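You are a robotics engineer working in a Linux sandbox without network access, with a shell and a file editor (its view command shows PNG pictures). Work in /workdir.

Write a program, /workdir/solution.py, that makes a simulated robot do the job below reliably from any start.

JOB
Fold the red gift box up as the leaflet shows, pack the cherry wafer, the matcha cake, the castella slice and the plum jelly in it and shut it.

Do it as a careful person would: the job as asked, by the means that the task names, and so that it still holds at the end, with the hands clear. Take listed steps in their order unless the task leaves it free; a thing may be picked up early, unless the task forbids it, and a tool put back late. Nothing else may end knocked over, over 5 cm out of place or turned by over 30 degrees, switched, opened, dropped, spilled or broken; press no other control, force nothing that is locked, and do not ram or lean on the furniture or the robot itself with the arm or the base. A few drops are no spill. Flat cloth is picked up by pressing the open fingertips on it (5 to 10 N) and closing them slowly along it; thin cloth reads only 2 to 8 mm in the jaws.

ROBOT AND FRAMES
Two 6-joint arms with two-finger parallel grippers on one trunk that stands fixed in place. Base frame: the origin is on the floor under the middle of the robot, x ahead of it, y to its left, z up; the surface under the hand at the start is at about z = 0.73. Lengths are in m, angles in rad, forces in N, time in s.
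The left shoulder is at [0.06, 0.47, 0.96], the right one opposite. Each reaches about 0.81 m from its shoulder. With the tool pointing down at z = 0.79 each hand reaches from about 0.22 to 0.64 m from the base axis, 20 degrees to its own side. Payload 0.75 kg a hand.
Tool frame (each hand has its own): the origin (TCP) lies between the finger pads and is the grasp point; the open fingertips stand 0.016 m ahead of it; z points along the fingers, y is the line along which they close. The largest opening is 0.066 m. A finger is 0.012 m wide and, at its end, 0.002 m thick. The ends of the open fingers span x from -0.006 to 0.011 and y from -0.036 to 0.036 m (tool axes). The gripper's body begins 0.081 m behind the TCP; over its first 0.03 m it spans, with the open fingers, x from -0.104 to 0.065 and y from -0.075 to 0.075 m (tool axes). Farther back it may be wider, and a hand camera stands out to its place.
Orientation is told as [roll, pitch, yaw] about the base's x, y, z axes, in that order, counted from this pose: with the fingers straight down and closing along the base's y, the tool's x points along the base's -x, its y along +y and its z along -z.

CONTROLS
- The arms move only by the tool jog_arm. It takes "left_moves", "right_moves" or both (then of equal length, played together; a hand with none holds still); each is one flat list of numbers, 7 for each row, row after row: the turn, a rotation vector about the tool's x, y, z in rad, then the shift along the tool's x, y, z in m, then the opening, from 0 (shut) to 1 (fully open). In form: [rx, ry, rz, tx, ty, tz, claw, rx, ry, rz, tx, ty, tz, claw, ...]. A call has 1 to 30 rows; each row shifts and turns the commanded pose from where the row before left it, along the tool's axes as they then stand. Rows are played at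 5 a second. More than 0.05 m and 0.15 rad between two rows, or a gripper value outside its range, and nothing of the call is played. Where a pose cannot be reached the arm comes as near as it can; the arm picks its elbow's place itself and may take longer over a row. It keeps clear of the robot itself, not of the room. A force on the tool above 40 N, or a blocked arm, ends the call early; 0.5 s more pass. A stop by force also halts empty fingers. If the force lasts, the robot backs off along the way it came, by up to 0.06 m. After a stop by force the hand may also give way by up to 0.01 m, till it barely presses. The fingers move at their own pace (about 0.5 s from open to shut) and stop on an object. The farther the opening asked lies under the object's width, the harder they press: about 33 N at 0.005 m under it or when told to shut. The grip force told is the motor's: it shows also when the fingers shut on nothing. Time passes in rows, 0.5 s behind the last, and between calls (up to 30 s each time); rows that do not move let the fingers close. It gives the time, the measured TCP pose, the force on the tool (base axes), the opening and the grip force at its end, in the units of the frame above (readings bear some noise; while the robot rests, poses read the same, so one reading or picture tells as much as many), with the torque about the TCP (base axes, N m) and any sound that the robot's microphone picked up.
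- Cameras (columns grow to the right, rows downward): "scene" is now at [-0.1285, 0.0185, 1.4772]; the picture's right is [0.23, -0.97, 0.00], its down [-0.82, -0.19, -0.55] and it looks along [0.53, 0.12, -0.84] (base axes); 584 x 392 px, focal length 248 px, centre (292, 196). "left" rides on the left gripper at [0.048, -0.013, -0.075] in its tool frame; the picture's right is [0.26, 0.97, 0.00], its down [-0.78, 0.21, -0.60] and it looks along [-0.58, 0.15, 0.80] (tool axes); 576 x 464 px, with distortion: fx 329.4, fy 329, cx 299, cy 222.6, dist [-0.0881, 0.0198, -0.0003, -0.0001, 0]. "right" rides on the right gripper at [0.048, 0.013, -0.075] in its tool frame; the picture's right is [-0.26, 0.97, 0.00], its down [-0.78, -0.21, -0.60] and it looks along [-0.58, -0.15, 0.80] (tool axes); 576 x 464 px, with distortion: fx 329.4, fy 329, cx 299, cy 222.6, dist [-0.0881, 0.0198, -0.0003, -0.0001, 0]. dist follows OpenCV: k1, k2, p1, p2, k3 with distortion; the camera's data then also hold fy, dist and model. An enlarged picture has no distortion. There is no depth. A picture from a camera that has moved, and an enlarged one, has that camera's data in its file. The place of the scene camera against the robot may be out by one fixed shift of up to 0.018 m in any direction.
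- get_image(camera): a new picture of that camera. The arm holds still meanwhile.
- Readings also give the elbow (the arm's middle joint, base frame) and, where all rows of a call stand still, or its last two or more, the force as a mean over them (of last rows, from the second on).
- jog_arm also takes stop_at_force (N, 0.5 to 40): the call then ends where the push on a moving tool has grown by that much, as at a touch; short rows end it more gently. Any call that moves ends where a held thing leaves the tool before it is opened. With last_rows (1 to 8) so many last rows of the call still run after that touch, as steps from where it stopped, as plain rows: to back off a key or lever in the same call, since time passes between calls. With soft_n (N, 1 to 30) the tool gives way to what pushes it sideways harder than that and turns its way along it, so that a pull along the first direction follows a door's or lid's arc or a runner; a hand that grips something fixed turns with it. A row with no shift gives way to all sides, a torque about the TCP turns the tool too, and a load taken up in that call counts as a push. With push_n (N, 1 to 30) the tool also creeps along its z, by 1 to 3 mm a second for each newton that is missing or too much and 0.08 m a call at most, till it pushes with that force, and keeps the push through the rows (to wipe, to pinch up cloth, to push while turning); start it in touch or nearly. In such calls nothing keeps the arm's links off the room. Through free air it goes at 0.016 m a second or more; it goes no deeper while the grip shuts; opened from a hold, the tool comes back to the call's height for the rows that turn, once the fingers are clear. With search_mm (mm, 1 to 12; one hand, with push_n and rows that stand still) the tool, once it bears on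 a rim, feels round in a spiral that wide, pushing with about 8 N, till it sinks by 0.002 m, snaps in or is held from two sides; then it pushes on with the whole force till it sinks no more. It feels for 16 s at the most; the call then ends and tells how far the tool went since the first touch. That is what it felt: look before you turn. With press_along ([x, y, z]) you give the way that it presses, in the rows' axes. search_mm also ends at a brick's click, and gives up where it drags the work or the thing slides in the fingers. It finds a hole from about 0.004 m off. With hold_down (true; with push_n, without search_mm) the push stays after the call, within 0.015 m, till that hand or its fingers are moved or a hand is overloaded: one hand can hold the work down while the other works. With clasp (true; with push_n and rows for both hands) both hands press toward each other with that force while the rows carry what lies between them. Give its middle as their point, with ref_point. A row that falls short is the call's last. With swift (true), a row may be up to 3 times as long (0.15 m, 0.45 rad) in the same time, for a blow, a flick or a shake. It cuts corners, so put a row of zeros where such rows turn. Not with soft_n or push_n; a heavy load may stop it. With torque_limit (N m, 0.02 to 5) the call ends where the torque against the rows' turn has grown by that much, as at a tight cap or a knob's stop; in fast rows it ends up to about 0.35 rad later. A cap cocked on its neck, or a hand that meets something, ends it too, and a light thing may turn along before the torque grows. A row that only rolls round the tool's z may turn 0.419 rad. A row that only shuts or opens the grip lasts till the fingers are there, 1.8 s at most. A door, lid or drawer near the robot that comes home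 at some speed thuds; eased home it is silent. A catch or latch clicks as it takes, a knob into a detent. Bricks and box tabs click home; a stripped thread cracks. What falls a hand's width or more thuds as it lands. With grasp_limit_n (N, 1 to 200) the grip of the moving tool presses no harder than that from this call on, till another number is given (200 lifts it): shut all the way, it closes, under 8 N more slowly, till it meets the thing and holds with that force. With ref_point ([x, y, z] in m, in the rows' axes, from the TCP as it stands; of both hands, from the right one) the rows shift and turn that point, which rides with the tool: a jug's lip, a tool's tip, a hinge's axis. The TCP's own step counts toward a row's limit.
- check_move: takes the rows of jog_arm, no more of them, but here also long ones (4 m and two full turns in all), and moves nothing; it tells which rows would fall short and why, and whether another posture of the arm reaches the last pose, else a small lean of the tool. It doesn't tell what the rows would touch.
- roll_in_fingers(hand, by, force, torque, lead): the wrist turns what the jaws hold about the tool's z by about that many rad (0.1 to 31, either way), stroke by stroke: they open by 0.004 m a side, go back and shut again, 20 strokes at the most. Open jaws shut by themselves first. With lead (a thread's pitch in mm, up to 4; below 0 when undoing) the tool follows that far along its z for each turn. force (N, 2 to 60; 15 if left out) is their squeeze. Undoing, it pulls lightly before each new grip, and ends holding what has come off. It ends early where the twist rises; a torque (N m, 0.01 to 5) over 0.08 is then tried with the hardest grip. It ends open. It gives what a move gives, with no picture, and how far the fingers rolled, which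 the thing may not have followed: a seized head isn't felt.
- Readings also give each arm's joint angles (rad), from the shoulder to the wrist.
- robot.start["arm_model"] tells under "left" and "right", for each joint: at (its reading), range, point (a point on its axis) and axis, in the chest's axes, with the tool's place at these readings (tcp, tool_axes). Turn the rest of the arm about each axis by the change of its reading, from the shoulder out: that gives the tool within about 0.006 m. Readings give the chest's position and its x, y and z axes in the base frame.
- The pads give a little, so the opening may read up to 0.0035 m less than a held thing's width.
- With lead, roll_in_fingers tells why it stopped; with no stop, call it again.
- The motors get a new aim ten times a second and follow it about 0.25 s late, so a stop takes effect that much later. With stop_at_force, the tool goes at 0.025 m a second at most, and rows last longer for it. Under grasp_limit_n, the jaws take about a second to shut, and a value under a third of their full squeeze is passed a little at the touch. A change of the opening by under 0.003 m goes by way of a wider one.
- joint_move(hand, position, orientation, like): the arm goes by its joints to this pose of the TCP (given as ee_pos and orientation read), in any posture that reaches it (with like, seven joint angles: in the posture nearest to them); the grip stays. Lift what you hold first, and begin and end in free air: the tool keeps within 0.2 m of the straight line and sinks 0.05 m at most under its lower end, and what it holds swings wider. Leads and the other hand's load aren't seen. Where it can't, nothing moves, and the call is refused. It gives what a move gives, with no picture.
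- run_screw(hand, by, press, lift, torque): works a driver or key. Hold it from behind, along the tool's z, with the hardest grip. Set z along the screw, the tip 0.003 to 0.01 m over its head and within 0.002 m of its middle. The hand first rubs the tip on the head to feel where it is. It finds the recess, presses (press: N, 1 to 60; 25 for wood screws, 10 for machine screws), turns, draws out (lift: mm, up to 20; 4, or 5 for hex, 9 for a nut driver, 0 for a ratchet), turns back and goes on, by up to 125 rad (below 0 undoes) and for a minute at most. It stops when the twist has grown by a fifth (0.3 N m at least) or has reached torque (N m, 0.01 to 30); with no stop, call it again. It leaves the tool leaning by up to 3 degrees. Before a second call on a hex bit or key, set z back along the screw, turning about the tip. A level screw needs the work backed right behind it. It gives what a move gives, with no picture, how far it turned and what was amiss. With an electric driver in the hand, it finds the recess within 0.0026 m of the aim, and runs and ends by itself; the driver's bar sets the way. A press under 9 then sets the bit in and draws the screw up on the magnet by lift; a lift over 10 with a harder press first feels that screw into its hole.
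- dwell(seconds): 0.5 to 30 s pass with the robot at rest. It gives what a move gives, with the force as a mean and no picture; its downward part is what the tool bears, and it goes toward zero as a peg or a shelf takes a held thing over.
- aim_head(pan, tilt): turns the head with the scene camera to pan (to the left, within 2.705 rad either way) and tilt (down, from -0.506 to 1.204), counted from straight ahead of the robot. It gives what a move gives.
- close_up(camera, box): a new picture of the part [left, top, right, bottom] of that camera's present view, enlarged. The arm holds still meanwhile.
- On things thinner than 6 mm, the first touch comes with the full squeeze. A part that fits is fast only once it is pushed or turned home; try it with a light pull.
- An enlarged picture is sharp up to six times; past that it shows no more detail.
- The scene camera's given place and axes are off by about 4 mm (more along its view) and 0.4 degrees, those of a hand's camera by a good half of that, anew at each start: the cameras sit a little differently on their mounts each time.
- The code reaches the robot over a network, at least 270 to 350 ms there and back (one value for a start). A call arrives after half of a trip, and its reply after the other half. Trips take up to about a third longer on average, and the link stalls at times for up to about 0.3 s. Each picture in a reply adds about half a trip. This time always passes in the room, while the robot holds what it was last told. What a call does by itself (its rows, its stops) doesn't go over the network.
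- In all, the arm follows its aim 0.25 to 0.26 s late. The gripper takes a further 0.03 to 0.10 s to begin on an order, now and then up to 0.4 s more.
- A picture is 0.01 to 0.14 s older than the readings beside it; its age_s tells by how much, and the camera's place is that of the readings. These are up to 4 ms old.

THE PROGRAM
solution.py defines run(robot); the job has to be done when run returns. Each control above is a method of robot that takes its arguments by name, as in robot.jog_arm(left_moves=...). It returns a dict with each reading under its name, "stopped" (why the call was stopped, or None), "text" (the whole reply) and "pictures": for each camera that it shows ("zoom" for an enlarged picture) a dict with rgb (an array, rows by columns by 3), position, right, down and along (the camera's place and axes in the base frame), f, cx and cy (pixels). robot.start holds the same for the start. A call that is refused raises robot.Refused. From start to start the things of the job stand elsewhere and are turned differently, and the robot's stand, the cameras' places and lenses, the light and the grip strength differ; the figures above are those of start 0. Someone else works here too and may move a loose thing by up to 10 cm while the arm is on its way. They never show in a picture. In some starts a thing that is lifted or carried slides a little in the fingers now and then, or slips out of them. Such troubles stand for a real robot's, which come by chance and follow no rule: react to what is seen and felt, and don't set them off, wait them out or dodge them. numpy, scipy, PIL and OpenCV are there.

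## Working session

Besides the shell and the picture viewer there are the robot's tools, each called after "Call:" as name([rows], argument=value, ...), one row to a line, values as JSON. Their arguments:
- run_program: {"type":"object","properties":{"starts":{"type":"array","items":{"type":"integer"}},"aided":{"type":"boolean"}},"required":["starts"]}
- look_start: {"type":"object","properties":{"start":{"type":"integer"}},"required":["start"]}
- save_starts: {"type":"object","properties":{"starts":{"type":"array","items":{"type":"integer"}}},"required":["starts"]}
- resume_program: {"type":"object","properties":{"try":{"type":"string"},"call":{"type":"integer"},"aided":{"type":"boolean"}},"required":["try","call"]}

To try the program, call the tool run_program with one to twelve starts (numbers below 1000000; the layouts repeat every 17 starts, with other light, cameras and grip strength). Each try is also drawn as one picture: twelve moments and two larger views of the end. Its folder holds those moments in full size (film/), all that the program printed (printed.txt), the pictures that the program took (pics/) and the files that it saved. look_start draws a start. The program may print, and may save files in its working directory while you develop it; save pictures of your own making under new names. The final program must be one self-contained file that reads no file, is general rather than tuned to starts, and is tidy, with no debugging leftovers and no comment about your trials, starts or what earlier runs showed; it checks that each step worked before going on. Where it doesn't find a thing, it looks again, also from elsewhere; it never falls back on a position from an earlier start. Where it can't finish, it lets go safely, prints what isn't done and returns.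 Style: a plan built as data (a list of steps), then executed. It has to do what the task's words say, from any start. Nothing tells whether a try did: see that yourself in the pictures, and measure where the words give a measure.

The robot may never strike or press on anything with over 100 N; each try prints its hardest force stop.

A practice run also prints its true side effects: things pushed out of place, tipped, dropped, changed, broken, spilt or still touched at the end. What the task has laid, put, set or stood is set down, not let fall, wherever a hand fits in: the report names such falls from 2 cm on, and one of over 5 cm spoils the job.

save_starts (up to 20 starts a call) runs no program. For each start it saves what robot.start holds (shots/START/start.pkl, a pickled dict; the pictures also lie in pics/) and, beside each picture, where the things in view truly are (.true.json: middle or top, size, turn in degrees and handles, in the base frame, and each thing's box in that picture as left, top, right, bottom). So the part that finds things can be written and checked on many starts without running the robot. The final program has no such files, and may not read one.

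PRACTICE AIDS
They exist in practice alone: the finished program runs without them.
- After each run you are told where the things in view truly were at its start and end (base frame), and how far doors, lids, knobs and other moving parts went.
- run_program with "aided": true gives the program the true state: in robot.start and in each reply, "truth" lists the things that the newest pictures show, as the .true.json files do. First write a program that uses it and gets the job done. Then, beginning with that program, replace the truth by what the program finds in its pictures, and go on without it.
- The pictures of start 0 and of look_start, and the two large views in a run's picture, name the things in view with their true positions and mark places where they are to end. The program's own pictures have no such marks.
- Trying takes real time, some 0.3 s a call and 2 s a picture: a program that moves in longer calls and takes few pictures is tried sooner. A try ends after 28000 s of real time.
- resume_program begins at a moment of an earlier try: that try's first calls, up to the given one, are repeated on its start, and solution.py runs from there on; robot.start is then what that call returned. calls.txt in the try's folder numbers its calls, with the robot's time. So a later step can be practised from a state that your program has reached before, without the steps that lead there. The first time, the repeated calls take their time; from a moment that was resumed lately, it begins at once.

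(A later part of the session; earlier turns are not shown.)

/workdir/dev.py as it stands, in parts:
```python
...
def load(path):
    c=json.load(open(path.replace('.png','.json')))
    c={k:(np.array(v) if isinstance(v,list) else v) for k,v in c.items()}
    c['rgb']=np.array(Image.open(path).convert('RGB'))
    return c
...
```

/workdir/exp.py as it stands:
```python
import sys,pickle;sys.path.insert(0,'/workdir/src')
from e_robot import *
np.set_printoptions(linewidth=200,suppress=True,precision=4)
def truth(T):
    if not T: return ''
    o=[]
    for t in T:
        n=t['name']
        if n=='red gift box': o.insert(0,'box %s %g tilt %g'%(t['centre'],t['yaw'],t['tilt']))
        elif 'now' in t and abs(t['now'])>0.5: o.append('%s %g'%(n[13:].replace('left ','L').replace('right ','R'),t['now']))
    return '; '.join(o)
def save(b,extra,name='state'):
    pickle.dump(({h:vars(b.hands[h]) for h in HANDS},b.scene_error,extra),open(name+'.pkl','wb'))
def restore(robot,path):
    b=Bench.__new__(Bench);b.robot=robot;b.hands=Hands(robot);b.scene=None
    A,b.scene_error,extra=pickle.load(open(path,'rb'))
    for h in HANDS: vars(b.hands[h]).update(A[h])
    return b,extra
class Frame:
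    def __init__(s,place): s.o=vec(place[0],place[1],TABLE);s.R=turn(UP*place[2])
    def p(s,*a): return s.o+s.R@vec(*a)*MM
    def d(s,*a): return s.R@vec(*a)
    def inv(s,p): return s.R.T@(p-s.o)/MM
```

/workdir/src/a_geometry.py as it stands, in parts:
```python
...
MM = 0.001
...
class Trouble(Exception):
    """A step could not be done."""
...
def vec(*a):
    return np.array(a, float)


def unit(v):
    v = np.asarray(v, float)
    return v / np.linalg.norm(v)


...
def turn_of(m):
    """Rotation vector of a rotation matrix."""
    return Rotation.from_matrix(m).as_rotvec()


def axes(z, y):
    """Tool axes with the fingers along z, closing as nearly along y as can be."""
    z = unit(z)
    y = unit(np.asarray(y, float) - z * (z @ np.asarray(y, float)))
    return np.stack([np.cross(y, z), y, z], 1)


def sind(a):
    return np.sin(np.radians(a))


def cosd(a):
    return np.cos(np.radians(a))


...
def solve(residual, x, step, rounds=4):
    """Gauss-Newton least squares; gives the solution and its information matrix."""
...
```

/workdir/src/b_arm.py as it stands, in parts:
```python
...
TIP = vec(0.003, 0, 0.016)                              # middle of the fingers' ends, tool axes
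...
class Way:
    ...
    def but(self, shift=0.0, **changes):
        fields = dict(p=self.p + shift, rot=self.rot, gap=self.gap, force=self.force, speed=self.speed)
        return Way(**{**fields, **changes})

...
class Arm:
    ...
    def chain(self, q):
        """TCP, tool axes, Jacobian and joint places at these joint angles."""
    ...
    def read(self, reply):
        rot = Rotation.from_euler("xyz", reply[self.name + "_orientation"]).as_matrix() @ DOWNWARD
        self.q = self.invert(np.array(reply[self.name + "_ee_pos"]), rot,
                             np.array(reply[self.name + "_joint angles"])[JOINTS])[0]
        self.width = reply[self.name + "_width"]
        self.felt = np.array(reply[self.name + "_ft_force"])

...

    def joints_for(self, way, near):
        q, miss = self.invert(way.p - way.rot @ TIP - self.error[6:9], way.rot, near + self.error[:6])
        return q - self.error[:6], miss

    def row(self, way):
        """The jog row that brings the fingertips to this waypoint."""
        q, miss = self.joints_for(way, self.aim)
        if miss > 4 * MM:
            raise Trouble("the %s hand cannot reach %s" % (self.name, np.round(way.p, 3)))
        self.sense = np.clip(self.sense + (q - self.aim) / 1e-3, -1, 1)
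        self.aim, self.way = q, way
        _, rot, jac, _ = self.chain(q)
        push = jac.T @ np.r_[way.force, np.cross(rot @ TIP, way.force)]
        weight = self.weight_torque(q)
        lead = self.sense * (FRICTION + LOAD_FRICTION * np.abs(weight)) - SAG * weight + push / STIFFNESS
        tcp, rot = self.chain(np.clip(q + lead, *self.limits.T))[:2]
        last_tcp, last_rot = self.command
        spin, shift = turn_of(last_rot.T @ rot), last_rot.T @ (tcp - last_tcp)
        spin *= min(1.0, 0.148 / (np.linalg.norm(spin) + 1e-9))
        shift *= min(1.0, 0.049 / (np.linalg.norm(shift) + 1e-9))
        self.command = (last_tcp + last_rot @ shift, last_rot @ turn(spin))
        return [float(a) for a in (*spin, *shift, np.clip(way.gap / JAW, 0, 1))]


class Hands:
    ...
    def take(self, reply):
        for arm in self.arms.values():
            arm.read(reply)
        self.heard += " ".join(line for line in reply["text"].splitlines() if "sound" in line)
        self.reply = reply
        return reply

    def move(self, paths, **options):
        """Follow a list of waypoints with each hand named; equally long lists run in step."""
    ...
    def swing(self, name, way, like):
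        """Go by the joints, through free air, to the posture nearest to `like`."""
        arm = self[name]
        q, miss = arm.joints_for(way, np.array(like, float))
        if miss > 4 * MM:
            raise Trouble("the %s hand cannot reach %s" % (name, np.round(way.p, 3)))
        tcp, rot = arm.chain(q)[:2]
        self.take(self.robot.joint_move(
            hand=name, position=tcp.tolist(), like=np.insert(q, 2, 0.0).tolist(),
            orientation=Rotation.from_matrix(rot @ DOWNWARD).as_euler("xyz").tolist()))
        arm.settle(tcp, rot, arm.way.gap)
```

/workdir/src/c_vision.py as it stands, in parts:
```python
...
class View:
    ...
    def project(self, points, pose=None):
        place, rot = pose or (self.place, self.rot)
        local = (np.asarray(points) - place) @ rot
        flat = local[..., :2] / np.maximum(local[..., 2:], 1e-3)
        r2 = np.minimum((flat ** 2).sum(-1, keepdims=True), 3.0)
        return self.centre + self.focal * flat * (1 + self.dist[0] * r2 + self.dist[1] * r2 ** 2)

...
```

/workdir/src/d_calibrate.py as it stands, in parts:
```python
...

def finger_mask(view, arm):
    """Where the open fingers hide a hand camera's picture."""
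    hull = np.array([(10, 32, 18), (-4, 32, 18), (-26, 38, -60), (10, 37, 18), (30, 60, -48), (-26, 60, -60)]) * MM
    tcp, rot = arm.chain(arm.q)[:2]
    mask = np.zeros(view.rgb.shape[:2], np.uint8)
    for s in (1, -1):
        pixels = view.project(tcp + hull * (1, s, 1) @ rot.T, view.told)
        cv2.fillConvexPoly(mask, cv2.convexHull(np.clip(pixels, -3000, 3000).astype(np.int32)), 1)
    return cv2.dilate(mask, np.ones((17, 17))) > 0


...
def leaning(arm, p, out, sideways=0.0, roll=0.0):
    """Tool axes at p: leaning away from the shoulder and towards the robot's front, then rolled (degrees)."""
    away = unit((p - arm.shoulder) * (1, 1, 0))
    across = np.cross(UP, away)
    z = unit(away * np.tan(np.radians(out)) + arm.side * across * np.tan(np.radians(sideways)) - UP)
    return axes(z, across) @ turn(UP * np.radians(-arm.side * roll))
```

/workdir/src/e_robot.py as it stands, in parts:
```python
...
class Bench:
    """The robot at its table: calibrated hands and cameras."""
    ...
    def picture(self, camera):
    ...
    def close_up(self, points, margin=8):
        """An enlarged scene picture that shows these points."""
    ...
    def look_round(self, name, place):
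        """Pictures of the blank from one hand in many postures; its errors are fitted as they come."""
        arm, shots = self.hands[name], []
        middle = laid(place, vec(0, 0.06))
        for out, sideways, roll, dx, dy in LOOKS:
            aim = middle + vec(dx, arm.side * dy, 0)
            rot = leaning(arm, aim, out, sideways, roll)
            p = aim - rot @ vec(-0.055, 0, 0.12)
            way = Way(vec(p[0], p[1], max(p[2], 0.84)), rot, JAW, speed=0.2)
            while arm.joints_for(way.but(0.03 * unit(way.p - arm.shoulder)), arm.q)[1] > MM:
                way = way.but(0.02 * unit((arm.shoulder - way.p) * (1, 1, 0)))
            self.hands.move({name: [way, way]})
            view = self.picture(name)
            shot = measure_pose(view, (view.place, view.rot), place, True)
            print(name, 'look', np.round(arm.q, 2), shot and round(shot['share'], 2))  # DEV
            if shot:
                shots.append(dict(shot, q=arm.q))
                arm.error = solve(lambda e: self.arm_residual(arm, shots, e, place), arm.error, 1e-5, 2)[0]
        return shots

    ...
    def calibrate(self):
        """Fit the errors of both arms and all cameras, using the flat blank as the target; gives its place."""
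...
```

View /workdir/pics/s.png

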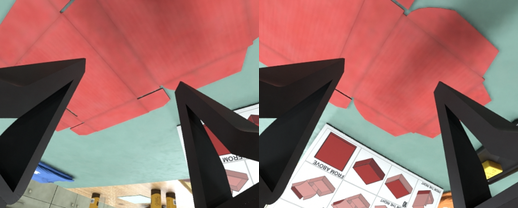

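```bash
cd /workdir; cat > reach.py <<'E'
from exp import *
np.set_printoptions(precision=2)
st=pickle.load(open('shots/6/start.pkl','rb'));a=Arm(st,'left')
for P in((0.29,0.2,0.84),(0.33,0.25,0.735),(0.36,0.1,0.735),(0.36,0,0.735),(0.36,-0.1,0.735),(0.5,0.1,0.735),(0.5,0,0.735),(0.6,0.1,0.735)):
    P=vec(*P);print(P,round(np.linalg.norm((P-a.shoulder)[:2]),2))
    q=a.q
    for out in(-30,-15,0,15,30,45,60):
        q,m=a.joints_for(Way(P,leaning(a,P,out)),vec(0.7,.5,1.5,0,1,0));print('    ',out,q[[1,2,4]],round(m*1e3),end='')
    print()
E
python3 reach.py
```

```text
[0.29 0.2  0.84] 0.35
     -30 [0.56 1.56 1.54] 0     -15 [0.38 1.79 1.23] 0     0 [0.21 2.02 0.91] 0     15 [0.08 2.25 0.56] 0     30 [-0.    2.46  0.16] 0     45 [ 0.01  2.64 -0.29] 0     60 [ 0.18  2.77 -0.85] 0
[0.33 0.25 0.73] 0.35
     -30 [0.76 1.61 1.29] 0     -15 [0.6  1.86 0.95] 0     0 [0.46 2.1  0.58] 0     15 [0.39 2.32 0.18] 0     30 [ 0.39  2.5  -0.28] 0     45 [ 0.53  2.63 -0.8 ] 0     60 [ 0.78  2.67 -1.35] 0
[0.36 0.1  0.73] 0.48
     -30 [1.2  0.68 1.78] 0     -15 [0.93 1.17 1.31] 0     0 [0.74 1.51 0.89] 0     15 [0.63 1.79 0.47] 0     30 [0.58 2.01 0.03] 0     45 [ 0.61  2.17 -0.43] 0     60 [ 0.74  2.25 -0.9 ] 0
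[0.36 0.   0.73] 0.56
     -30 [1.13 0.33 1.95] 170     -15 [1.22 0.03 2.04] 154     0 [1.01 0.97 1.16] 0     15 [0.83 1.37 0.69] 0     30 [0.74 1.64 0.23] 0     45 [ 0.74  1.84 -0.22] 0     60 [ 0.81  1.94 -0.66] 0
[ 0.36 -0.1   0.73] 0.64
     -30 [1.09 0.33 1.91] 198     -15 [1.1  0.33 1.7 ] 171     0 [1.15 0.33 1.48] 164     15 [1.19 0.63 1.06] 0     30 [0.98 1.14 0.5 ] 0     45 [0.92 1.4  0.03] 0     60 [ 0.95  1.55 -0.4 ] 0
[0.5  0.1  0.73] 0.57
     -30 [1.11 0.33 1.94] 173     -15 [1.22 0.33 1.73] 159     0 [1.09 0.8  1.25] 0     15 [0.88 1.26 0.74] 0     30 [0.78 1.56 0.28] 0     45 [ 0.77  1.76 -0.17] 0     60 [ 0.84  1.87 -0.61] 0
[0.5  0.   0.73] 0.64
     -30 [1.09 0.33 1.91] 198     -15 [1.1  0.33 1.7 ] 171     0 [1.15 0.33 1.48] 164     15 [1.18 0.64 1.06] 0     30 [0.98 1.14 0.5 ] 0     45 [0.92 1.41 0.03] 0     60 [ 0.95  1.55 -0.4 ] 0
[0.6  0.1  0.73] 0.65
     -30 [1.09 0.33 1.9 ] 204     -15 [1.1  0.33 1.7 ] 175     0 [1.13 0.33 1.47] 165     15 [1.22 0.45 1.16] 38     30 [1.02 1.06 0.55] 0     45 [0.95 1.34 0.07] 0     60 [ 0.97  1.49 -0.37] 0
```

```bash
cd /workdir; python3 - <<'E'
s=open('src/b_arm.py').read()
a=s.index('    def joints_for');b=s.index("        self.sense = np.clip")
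s=s[:a]+'''    def joints_for(self, way, near, rounds=25):
        """Joint angles near `near` for a waypoint, and by how much the fingertips miss it.

        With the wrist nearly straight or the arm stretched, the tool's axes give way before its tip does."""
        weight = vec(1, 1, 1, 0.02, 0.02, 0.02)
        damping = vec(0.002, 0.002, 0.002, 0.004, 0.001, 0.001)
        low, high = self.limits[:, 0] + 0.04, self.limits[:, 1] - 0.04
        low[2] = 0.55
        q = np.array(near, float)
        for k in range(rounds + 2):
            tcp, rot, jac, _ = self.chain(q + self.error[:6])
            miss = np.r_[way.p - tcp - rot @ TIP - self.error[6:9], turn_of(way.rot @ rot.T)]
            jac[:3] += np.cross(jac[3:].T, rot @ TIP).T
            jac = jac * weight[:, None]
            for _ in range(2):
                step = np.linalg.solve(jac.T @ jac + np.diag(damping ** 2), jac.T @ (weight * miss))
                jac = jac * ~((q <= low) & (step < 0) | (q >= high) & (step > 0))
            q = np.clip(q + step * min(1.0, 0.3 / (np.abs(step).max() + 1e-9)), low, high)
            if np.abs(step).max() < 2e-4:
                break
        return q, np.linalg.norm(miss[:3]), np.linalg.norm(miss[3:])

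    def row(self, way):
        """The jog row that brings the fingertips to this waypoint."""
        q, miss, askew = self.joints_for(way, self.aim, 3)
        if miss > 4 * MM or askew > 0.35:
            raise Trouble("the %s hand cannot reach %s" % (self.name, np.round(way.p, 3)))
'''+s[b:]
s=s.replace("q, miss = arm.joints_for(way, np.array(like, float))","q, miss, _ = arm.joints_for(way, like)")
open('src/b_arm.py','w').write(s)
s=open('src/d_calibrate.py').read()
a=s.index('LOOKS = ');b=s.index('\n\n\ndef finger_mask')
s=s[:a]+"""LOOKS = [(0, 0, 0, 0.0, 0.06), (0, -15, 65, -0.02, 0.10), (15, 30, 60, 0.02, 0.03), (20, 35, -30, 0.04, 0.06),
         (-10, 10, -80, -0.02, 0.12), (5, -30, -100, -0.04, 0.10), (15, -35, -20, -0.04, 0.02)]"""+s[b:]
open('src/d_calibrate.py','w').write(s)
s=open('src/e_robot.py').read()
s=s.replace("""            while arm.joints_for(way.but(0.03 * unit(way.p - arm.shoulder)), arm.q)[1] > MM:
""","""            while np.linalg.norm(way.p - 0.21 * rot[:, 2] - arm.shoulder) > 0.56:
""")
open('src/e_robot.py','w').write(s)
E
cat > solution.py <<'E'
import sys;sys.path.insert(0,'/workdir')
from exp import *
def run(robot):
    b=Bench(robot);place=b.calibrate();save(b,place)
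E
```

```text
(no output)
```

Call:
run_program(starts=[6], aided=true)

```text
start 6: the program ran to its end; ended at 70 s after 34 calls; force stops 0; side effects: none; picture: runs/007_start6/film.png
truly, at the start (base frame, m): red gift box middle [0.454, -0.016, 0.731], turned 5.0 degrees; cherry wafer middle [0.376, 0.439, 0.743], turned -66.0 degrees; red gift box inside top [0.454, -0.014, 0.733], turned 5.0 degrees; matcha cake middle [0.369, -0.412, 0.743], turned 13.0 degrees; castella slice middle [0.469, 0.476, 0.743], turned -71.0 degrees; plum jelly middle [0.341, -0.316, 0.743], turned 22.0 degrees; red gift box left front ear middle [0.349, -0.134, 0.731], turned to -0.0 degrees (shut 90.0, open 0.0); red gift box left side middle [0.339, -0.027, 0.731], turned to 0.0 degrees (shut 90.0, open 0.0); red gift box left lid wing middle [0.329, 0.183, 0.731], turned to 0.0 degrees (shut 90.0, open 0.0); red gift box front wall middle [0.464, -0.121, 0.731], turned to -0.0 degrees (shut 90.0, open 0.0); red gift box lid middle [0.434, 0.19, 0.731], turned to 0.0 degrees (shut 90.0, open 0.0); red gift box wall top middle [0.466, -0.148, 0.731], turned to -0.0 degrees (shut 90.0, open 0.0); red gift box inner wall middle [0.469, -0.175, 0.731], turned to 0.0 degrees (shut 90.0, open 0.0); red gift box lid flap middle [0.425, 0.285, 0.731], turned to 0.0 degrees (shut 90.0, open 0.0); red gift box left back ear middle [0.329, 0.078, 0.731], turned to 0.0 degrees (shut 90.0, open 0.0); red gift box back wall middle [0.444, 0.09, 0.731], turned to -0.0 degrees (shut 90.0, open 0.0)
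truly, at the end (base frame, m): red gift box middle [0.454, -0.016, 0.731], turned 5.0 degrees; cherry wafer middle [0.376, 0.439, 0.743], turned -66.0 degrees; red gift box inside top [0.454, -0.014, 0.733], turned 5.0 degrees; matcha cake middle [0.369, -0.412, 0.743], turned 13.0 degrees; castella slice middle [0.469, 0.476, 0.743], turned -71.0 degrees; plum jelly middle [0.341, -0.316, 0.743], turned 22.0 degrees; brown sweets tray middle [0.355, -0.364, 0.737], turned 17.0 degrees; black sweets tray middle [0.423, 0.458, 0.737], turned -69.0 degrees; red gift box lid flap middle [0.425, 0.285, 0.731], turned to 0.0 degrees (shut 90.0, open 0.0); red gift box left lid wing middle [0.329, 0.183, 0.731], turned to 0.0 degrees (shut 90.0, open 0.0); red gift box lid middle [0.434, 0.19, 0.731], turned to 0.0 degrees (shut 90.0, open 0.0); red gift box left front ear middle [0.349, -0.134, 0.731], turned to -0.0 degrees (shut 90.0, open 0.0); red gift box inner wall middle [0.469, -0.175, 0.731], turned to 0.0 degrees (shut 90.0, open 0.0); red gift box wall top middle [0.466, -0.148, 0.731], turned to -0.0 degrees (shut 90.0, open 0.0); red gift box right lid wing middle [0.539, 0.203, 0.731], turned to 0.0 degrees (shut 90.0, open 0.0); red gift box left back ear middle [0.329, 0.078, 0.731], turned to 0.0 degrees (shut 90.0, open 0.0)
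truly, parts that move: red gift box left front ear turns from 90 (shut) to 0 (open) degrees: -0 at the start, -0 to -0 on the way, -0 at the end; red gift box left side turns from 90 (shut) to 0 (open) degrees: 0 at the start, 0 to 0 on the way, 0 at the end; red gift box left lid wing turns from 90 (shut) to 0 (open) degrees: 0 at the start, 0 to 0 on the way, 0 at the end; red gift box front wall turns from 90 (shut) to 0 (open) degrees: -0 at the start, -0 to -0 on the way, -0 at the end; red gift box lid turns from 90 (shut) to 0 (open) degrees: 0 at the start, 0 to 0 on the way, 0 at the end; red gift box wall top turns from 90 (shut) to 0 (open) degrees: -0 at the start, -0 to -0 on the way, -0 at the end; red gift box inner wall turns from 90 (shut) to 0 (open) degrees: 0 at the start, 0 to 0 on the way, 0 at the end; red gift box lid flap turns from 90 (shut) to 0 (open) degrees: 0 at the start, 0 to 0 on the way, 0 at the end
left look [ 0.73  0.56  1.36  0.    1.2  -0.01] 0.9
left look [0.65 0.52 1.44 0.24 1.22 1.01] 1.0
left look [ 1.18  0.74  1.21 -0.66  1.26  1.81] 0.81
left look [ 1.09  0.57  1.59 -0.85  1.08  0.47] 0.89
left look [ 0.72  0.72  1.08 -0.21  1.53 -1.29] 0.95
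left look [ 0.33  0.69  1.29  0.48  1.36 -2.3 ] 0.9
left look [ 0.43  0.58  1.54  0.67  1.2  -1.16] 0.8
right look [ 0.84  0.72  1.07  0.01  1.33 -0.  ] 1.0
right look [0.78 0.72 1.06 0.25 1.37 1.  ] 0.95
right look [ 1.26  0.8   1.08 -0.62  1.28  1.68] 0.88
right look [ 1.15  0.72  1.28 -0.76  1.15  0.24] 0.89
right look [ 0.85  0.71  1.09 -0.18  1.51 -1.36] 1.0
right look [ 0.48  0.73  1.2   0.52  1.36 -2.32] 0.99
right look [ 0.58  0.75  1.21  0.67  1.26 -1.08] 1.0
calib [ 0.4595 -0.0152  0.0993] scene [ -1.9   0.4 -11.5   0.3   0.6  -4.4] chi 50.86637436206111 186 share 0.9855769230769231
[[-21.2  -5.8   5.3  49.1 -34.7 -63.8  -2.2   0.8   0.6   1.8   0.9  -1.1  -0.2   2.1   0.4]
 [ -9.    5.2   0.4  20.5 -14.8  19.1   3.1  -1.    2.4   1.2  -1.6   0.6  -0.6  -0.4   1.3]] [array([-1.3, -1.2, -1.1, -0.7, -0.9, -0.9, -0.6, -0.6, -0.6, -1. , -0.2,  0.2,  0.2,  0.3,  0.6, -1.5, -1.4, -1.3, -1.2, -0.5,  0.4,  0. ,  0. ,  0.4,  0.1,  0.3, -0.1, -0.1, -0.1, -0.1]), array([-0.9, -0.5, -0.1, -0. ,  0. ,  1.1,  1.1,  1.2,  1.2,  0.9,  0.4,  0.4,  0.6,  0.6,  0.5,  0.2,  0.3,  0.7,  0.5,  0.9,  0.4,  0.1,  0. ,  0. ,  0. , -0.7, -0.3,  0.1, -0.2, -0.1])]
```

```bash
cd /workdir; tail -2 runs/007*/calls.txt; python3 dev.py 7 0.45 $(ls runs/007_start6/pics/*_{right,left}.png | grep -v 000_)
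```

```text
33 65.7 s get_image
34 70.3 s jog_arm
```

View /workdir/pics/s.png

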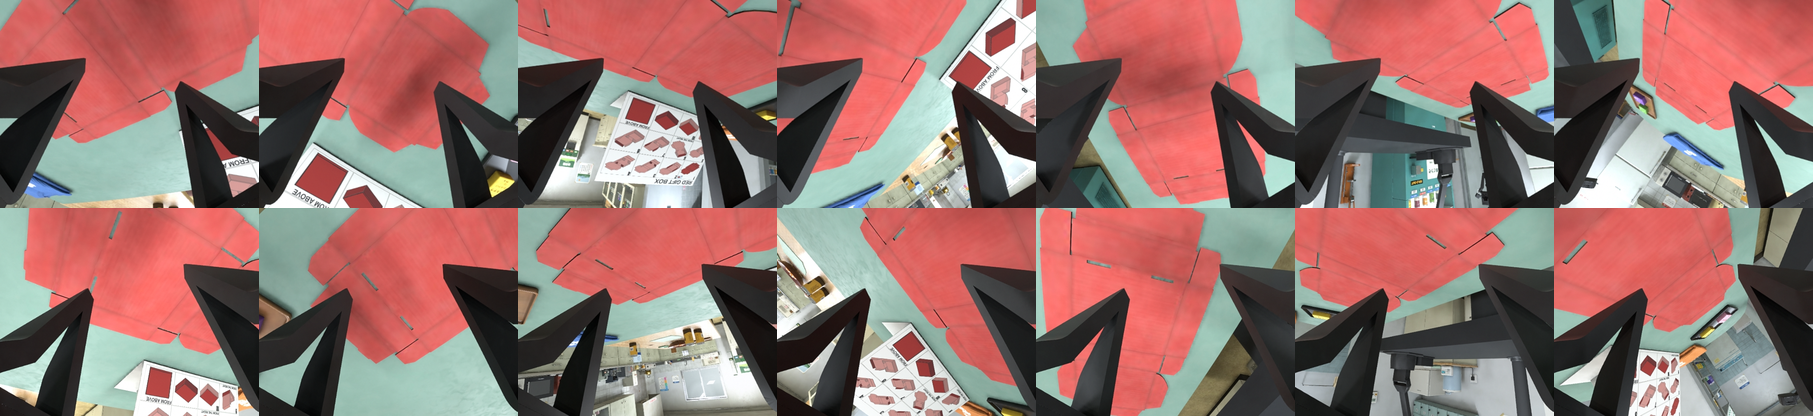

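```bash
cd /workdir; cat >> exp.py <<'E'
def rep(b,F,tag,pic=True):
    s=''
    for h in HANDS:
        a=b.hands[h];s+=' %s %s err %s f %s w %.1f|'%(h[0],np.round(F.inv(a.tip()[0]),1),np.round(F.inv(a.tip()[0])-F.inv(a.way.p),1),np.round(F.R.T@a.felt),a.width*1e3)
    T=b.hands.reply.get('truth')
    if pic:
        if b.scene is None: b.picture('scene')
        pix=b.scene.project(F.p(0,0,30) if pic is True else F.p(*pic));w=b.scene.size/4.5
        T=b.robot.close_up(camera='scene',box=[int(a) for a in(*(pix-w/2),*(pix+w/2))]).get('truth')
    print(tag,b.hands.reply['t'],s,truth(T),b.hands.heard);b.hands.heard=''
E
cat > solution.py <<'E'
import sys;sys.path.insert(0,'/workdir')
from exp import *
def run(robot):
    b,place=restore(robot,'/workdir/runs/007_start6/state.pkl');F=Frame(place);H=b.hands
    RL=axes(F.d(0.1,-0.45,-1),F.d(1,0,0)*-1)
    RR=axes(F.d(0.6,0.1,-1),F.d(1,0,0))
    hold=Way(F.p(0,50,3),RL)
    H.move({'left':[hold.but(0.1*UP),hold.but(0.01*UP)],'right':[Way(F.p(-147,-20,100),RR),Way(F.p(-147,-20,10),RR)]});rep(b,F,'over')
    H.move({'left':[hold.but(speed=0.03),hold.but(force=-10*UP)],'right':Way(F.p(-147,-20,1),RR,speed=0.03)});rep(b,F,'down',0)
    H.move({'right':Way(F.p(-147,-20,1),RR,force=-1*UP,speed=0.03)});rep(b,F,'down',0)
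    def at(th,r,f): return Way(F.p(-91.7-r*cosd(th),-20,1.5+r*sind(th)),RR,force=F.d(cosd(th),0,-sind(th))*f,speed=0.03)
    H.move({'right':at(-0.5,49.5,3)});rep(b,F,'in')
    for th in(5,10,20,30,45):
        H.move({'right':at(th,49.5,3)});rep(b,F,th,th in(10,45))
    for th in(60,75,90):
        H.move({'right':at(th,43,0)});rep(b,F,th,th==90)
    H.move({'right':at(30,70,0)});rep(b,F,'off')
    H.take(robot.dwell(seconds=10));rep(b,F,'10s',0)
    H.move({'right':[at(50,40,0),at(90,40,0),at(110,40,0)]});rep(b,F,110)
    H.move({'right':at(45,70,0)});rep(b,F,'off')
    H.move({'right':[at(60,40,0),at(90,40,0),at(110,40,0),at(135,40,0)]});rep(b,F,135)
    H.move({'right':[at(100,50,0),at(45,70,0)]});rep(b,F,'off')
    H.take(robot.dwell(seconds=30));rep(b,F,'30s')
E
```

```text
(no output)
```

Call:
resume_program(try="007_start6", call=34, aided=true)

```text
start 6: the program ran to its end; ended at 155 s after 31 calls; force stops 0; side effects: gb box is still touched; picture: runs/008_start6/film.png
truly, at the start (base frame, m): red gift box middle [0.454, -0.016, 0.731], turned 5.0 degrees; cherry wafer middle [0.376, 0.439, 0.743], turned -66.0 degrees; red gift box inside top [0.454, -0.014, 0.733], turned 5.0 degrees; matcha cake middle [0.369, -0.412, 0.743], turned 13.0 degrees; castella slice middle [0.469, 0.476, 0.743], turned -71.0 degrees; plum jelly middle [0.341, -0.316, 0.743], turned 22.0 degrees; red gift box left front ear middle [0.349, -0.134, 0.731], turned to -0.0 degrees (shut 90.0, open 0.0); red gift box left side middle [0.339, -0.027, 0.731], turned to 0.0 degrees (shut 90.0, open 0.0); red gift box left lid wing middle [0.329, 0.183, 0.731], turned to 0.0 degrees (shut 90.0, open 0.0); red gift box front wall middle [0.464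, -0.121, 0.731], turned to -0.0 degrees (shut 90.0, open 0.0); red gift box lid middle [0.434, 0.19, 0.731], turned to 0.0 degrees (shut 90.0, open 0.0); red gift box wall top middle [0.466, -0.148, 0.731], turned to -0.0 degrees (shut 90.0, open 0.0); red gift box inner wall middle [0.469, -0.175, 0.731], turned to 0.0 degrees (shut 90.0, open 0.0); red gift box lid flap middle [0.425, 0.285, 0.731], turned to 0.0 degrees (shut 90.0, open 0.0); red gift box left back ear middle [0.329, 0.078, 0.731], turned to 0.0 degrees (shut 90.0, open 0.0); red gift box back wall middle [0.444, 0.09, 0.731], turned to -0.0 degrees (shut 90.0, open 0.0)
truly, at the end (base frame, m): red gift box middle [0.454, -0.016, 0.731], turned 5.0 degrees; cherry wafer middle [0.376, 0.439, 0.743], turned -66.0 degrees; red gift box inside top [0.454, -0.014, 0.733], turned 5.0 degrees; matcha cake middle [0.369, -0.412, 0.743], turned 13.0 degrees; castella slice middle [0.469, 0.476, 0.743], turned -71.0 degrees; plum jelly middle [0.341, -0.316, 0.743], turned 22.0 degrees; red gift box back wall middle [0.445, 0.089, 0.731], turned to 0.0 degrees (shut 90.0, open 0.0); red gift box left side middle [0.339, -0.027, 0.732], turned to 0.0 degrees (shut 90.0, open 0.0); red gift box left front ear middle [0.35, -0.134, 0.732], turned to -0.0 degrees (shut 90.0, open 0.0); red gift box left back ear middle [0.33, 0.078, 0.732], turned to 0.0 degrees (shut 90.0, open 0.0); red gift box right back ear middle [0.56, 0.099, 0.732], turned to 0.0 degrees (shut 90.0, open 0.0); red gift box right side middle [0.57, -0.005, 0.732], turned to 0.0 degrees (shut 90.0, open 0.0); red gift box lid middle [0.435, 0.189, 0.731], turned to -0.0 degrees (shut 90.0, open 0.0); red gift box front wall middle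 [0.464, -0.121, 0.731], turned to -0.0 degrees (shut 90.0, open 0.0); red gift box left lid wing middle [0.33, 0.182, 0.731], turned to 0.0 degrees (shut 90.0, open 0.0); red gift box right lid wing middle [0.54, 0.202, 0.731], turned to -0.0 degrees (shut 90.0, open 0.0)
truly, parts that move: red gift box left front ear turns from 90 (shut) to 0 (open) degrees: -0 at the start, -0 to -0 on the way, -0 at the end; red gift box left side turns from 90 (shut) to 0 (open) degrees: 0 at the start, 0 to 0 on the way, 0 at the end; red gift box left lid wing turns from 90 (shut) to 0 (open) degrees: 0 at the start, 0 to 0 on the way, 0 at the end; red gift box front wall turns from 90 (shut) to 0 (open) degrees: -0 at the start, -0 to -0 on the way, -0 at the end; red gift box lid turns from 90 (shut) to 0 (open) degrees: 0 at the start, 0 to 0 on the way, -0 at the end; red gift box wall top turns from 90 (shut) to 0 (open) degrees: -0 at the start, -0 to -0 on the way, -0 at the end; red gift box inner wall turns from 90 (shut) to 0 (open) degrees: 0 at the start, 0 to 0 on the way, -0 at the end; red gift box lid flap turns from 90 (shut) to 0 (open) degrees: 0 at the start, 0 to 0 on the way, 0 at the end
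ilt 0 
10 81.9  l [-1.  48.2  6.1] err [-1.  -1.8  3.1] f [-5.  5.  9.] w 0.0| r [-119.8  -24.    23.2] err [20.6 -4.  13.1] f [ 4.  5. -4.] w 0.1| box [0.454, -0.016, 0.731] 5 tilt 0 
20 83.6  l [-1.  48.2  6.1] err [-1.  -1.8  3.1] f [-5.  4. 10.] w 0.0| r [-119.3  -23.    30.6] err [18.9 -3.  12.2] f [ 4.  6. -5.] w 0.1| box [0.454, -0.016, 0.731] 5 tilt 0 
30 84.9  l [-1.  48.2  6.1] err [-1.  -1.8  3.1] f [-4.  4. 10.] w 0.0| r [-116.7  -21.9   39.7] err [17.8 -1.9 13.4] f [ 1.  3. -5.] w 0.1| box [0.454, -0.016, 0.731] 5 tilt 0 
45 86.4  l [-0.9 48.2  6.1] err [-0.9 -1.8  3.1] f [-4.  4.  9.] w 0.0| r [-114.3  -23.5   46.1] err [12.4 -3.5  9.6] f [-1. -2. -4.] w 0.1| box [0.454, -0.016, 0.731] 5 tilt 0 
60 88.3  l [-0.9 48.2  6.1] err [-0.9 -1.8  3.1] f [-3.  4. 10.] w 0.0| r [-109.7  -17.    48.8] err [ 3.5  3.  10. ] f [-4. -5.  1.] w 0.1| box [0.454, -0.016, 0.731] 5 tilt 0 
75 89.6  l [-0.9 48.2  6.1] err [-0.9 -1.8  3.1] f [-2.  5.  9.] w 0.0| r [-99.7 -15.7  53.4] err [ 3.1  4.3 10.4] f [-4. -6.  2.] w 0.1| box [0.454, -0.016, 0.731] 5 tilt 0 
90 91.1  l [-0.8 48.1  6.1] err [-0.8 -1.9  3.1] f [-4.  3.  9.] w 0.0| r [-87.6 -16.2  55. ] err [ 4.1  3.8 10.5] f [-3. -5.  1.] w 0.1| box [0.454, -0.016, 0.731] 5 tilt 0 
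off 94.8  l [-0.8 48.1  6.1] err [-0.8 -1.9  3.1] f [-3.  3. 10.] w 0.0| r [-148.4  -13.4   47.5] err [ 3.9  6.6 11. ] f [ 3.  7. -4.] w 0.1| box [0.454, -0.016, 0.731] 5 tilt 0 
10s 106.2  l [-0.6 47.9  6.1] err [-0.6 -2.1  3.1] f [-2.  3.  9.] w 0.0| r [-149.4  -13.9   48.5] err [ 2.9  6.1 12. ] f [ 2.  3. -3.] w 0.1| box [0.454, -0.016, 0.731] 5 tilt 0 
110 109.9  l [-0.6 47.9  6.1] err [-0.6 -2.1  3.1] f [-2.  3.  9.] w 0.0| r [-73.9 -15.5  49.3] err [ 4.2  4.5 10.2] f [-5. -5.  2.] w 0.1| box [0.454, -0.016, 0.731] 5 tilt 0 
off 113.5  l [-0.6 47.8  6.1] err [-0.6 -2.2  3.1] f [-3.  2.  9.] w 0.0| r [-137.5  -16.7   62.1] err [ 3.7  3.3 11.1] f [ 3.  6. -4.] w 0.1| box [0.454, -0.016, 0.731] 5 tilt 0 
135 118.1  l [-0.6 47.6  6.2] err [-0.6 -2.4  3.2] f [-1.  2.  9.] w 0.0| r [-58.8 -16.1  40.9] err [ 4.6  3.9 11.1] f [-5. -5.  3.] w 0.1| box [0.454, -0.016, 0.731] 5 tilt 0 
off 122.5  l [-0.6 47.6  6.2] err [-0.6 -2.4  3.2] f [-2.  3.  9.] w 0.0| r [-136.8  -14.9   62.2] err [ 4.4  5.1 11.2] f [ 3.  6. -4.] w 0.1| box [0.454, -0.016, 0.731] 5 tilt 0 
30s 153.9  l [-0.4 47.4  6.2] err [-0.4 -2.6  3.2] f [-2.  1.  8.] w 0.0| r [-138.9  -15.    64.1] err [ 2.3  5.  13.1] f [ 2.  1. -2.] w 0.1| box [0.454, -0.016, 0.731] 5 tilt 0
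```

```bash
cd /workdir; cat runs/008*/printed.txt; python3 dev.py 4 0.75 runs/008*/pics/*zoom.png
```

```text
over 73.8  l [ 1.2 44.9 24.5] err [ 1.2 -5.1 11.5] f [-5.  5.  3.] w 0.0| r [-141.8  -15.8   18.3] err [5.2 4.2 8.3] f [-3. -5.  2.] w 0.1| box [0.454, -0.016, 0.731] 5 tilt 0 
down 76.9  l [-1.  48.4  6.2] err [-1.  -1.6  3.2] f [-5.  5.  8.] w 0.0| r [-142.4  -14.4   10.1] err [4.6 5.6 9.1] f [-3. -6.  2.] w 0.1| box [0.454, -0.016, 0.731] 5 tilt 0 
down 78.0  l [-0.9 48.4  6.2] err [-0.9 -1.6  3.2] f [-5.  4.  8.] w 0.0| r [-142.2  -14.6   10. ] err [4.8 5.4 9. ] f [-3. -4.  2.] w 0.1| box [0.454, -0.016, 0.731] 5 tilt 0 
in 79.3  l [-0.9 48.4  6.2] err [-0.9 -1.6  3.2] f [-4.  5.  9.] w 0.0| r [-121.5  -23.1   13.5] err [19.7 -3.1 12.4] f [-4. -5.  2.] w 0.1| box [0.454, -0.016, 0.731] 5 tilt 0 
5 80.8  l [-0.9 48.2  6.1] err [-0.9 -1.8  3.1] f [-5.  3.  9.] w 0.0| r [-120.6  -23.8   19.6] err [20.4 -3.8 13.8] f [ 3.  3. -4.] w 0.1| box [0.454, -0.016, 0.731] 5 tilt 0 
10 81.9  l [-1.  48.2  6.1] err [-1.  -1.8  3.1] f [-5.  5.  9.] w 0.0| r [-119.8  -24.    23.2] err [20.6 -4.  13.1] f [ 4.  5. -4.] w 0.1| box [0.454, -0.016, 0.731] 5 tilt 0 
20 83.6  l [-1.  48.2  6.1] err [-1.  -1.8  3.1] f [-5.  4. 10.] w 0.0| r [-119.3  -23.    30.6] err [18.9 -3.  12.2] f [ 4.  6. -5.] w 0.1| box [0.454, -0.016, 0.731] 5 tilt 0 
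30 84.9  l [-1.  48.2  6.1] err [-1.  -1.8  3.1] f [-4.  4. 10.] w 0.0| r [-116.7  -21.9   39.7] err [17.8 -1.9 13.4] f [ 1.  3. -5.] w 0.1| box [0.454, -0.016, 0.731] 5 tilt 0 
45 86.4  l [-0.9 48.2  6.1] err [-0.9 -1.8  3.1] f [-4.  4.  9.] w 0.0| r [-114.3  -23.5   46.1] err [12.4 -3.5  9.6] f [-1. -2. -4.] w 0.1| box [0.454, -0.016, 0.731] 5 tilt 0 
60 88.3  l [-0.9 48.2  6.1] err [-0.9 -1.8  3.1] f [-3.  4. 10.] w 0.0| r [-109.7  -17.    48.8] err [ 3.5  3.  10. ] f [-4. -5.  1.] w 0.1| box [0.454, -0.016, 0.731] 5 tilt 0 
75 89.6  l [-0.9 48.2  6.1] err [-0.9 -1.8  3.1] f [-2.  5.  9.] w 0.0| r [-99.7 -15.7  53.4] err [ 3.1  4.3 10.4] f [-4. -6.  2.] w 0.1| box [0.454, -0.016, 0.731] 5 tilt 0 
90 91.1  l [-0.8 48.1  6.1] err [-0.8 -1.9  3.1] f [-4.  3.  9.] w 0.0| r [-87.6 -16.2  55. ] err [ 4.1  3.8 10.5] f [-3. -5.  1.] w 0.1| box [0.454, -0.016, 0.731] 5 tilt 0 
off 94.8  l [-0.8 48.1  6.1] err [-0.8 -1.9  3.1] f [-3.  3. 10.] w 0.0| r [-148.4  -13.4   47.5] err [ 3.9  6.6 11. ] f [ 3.  7. -4.] w 0.1| box [0.454, -0.016, 0.731] 5 tilt 0 
10s 106.2  l [-0.6 47.9  6.1] err [-0.6 -2.1  3.1] f [-2.  3.  9.] w 0.0| r [-149.4  -13.9   48.5] err [ 2.9  6.1 12. ] f [ 2.  3. -3.] w 0.1| box [0.454, -0.016, 0.731] 5 tilt 0 
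110 109.9  l [-0.6 47.9  6.1] err [-0.6 -2.1  3.1] f [-2.  3.  9.] w 0.0| r [-73.9 -15.5  49.3] err [ 4.2  4.5 10.2] f [-5. -5.  2.] w 0.1| box [0.454, -0.016, 0.731] 5 tilt 0 
off 113.5  l [-0.6 47.8  6.1] err [-0.6 -2.2  3.1] f [-3.  2.  9.] w 0.0| r [-137.5  -16.7   62.1] err [ 3.7  3.3 11.1] f [ 3.  6. -4.] w 0.1| box [0.454, -0.016, 0.731] 5 tilt 0 
135 118.1  l [-0.6 47.6  6.2] err [-0.6 -2.4  3.2] f [-1.  2.  9.] w 0.0| r [-58.8 -16.1  40.9] err [ 4.6  3.9 11.1] f [-5. -5.  3.] w 0.1| box [0.454, -0.016, 0.731] 5 tilt 0 
off 122.5  l [-0.6 47.6  6.2] err [-0.6 -2.4  3.2] f [-2.  3.  9.] w 0.0| r [-136.8  -14.9   62.2] err [ 4.4  5.1 11.2] f [ 3.  6. -4.] w 0.1| box [0.454, -0.016, 0.731] 5 tilt 0 
30s 153.9  l [-0.4 47.4  6.2] err [-0.4 -2.6  3.2] f [-2.  1.  8.] w 0.0| r [-138.9  -15.    64.1] err [ 2.3  5.  13.1] f [ 2.  1. -2.] w 0.1| box [0.454, -0.016, 0.731] 5 tilt 0 
```

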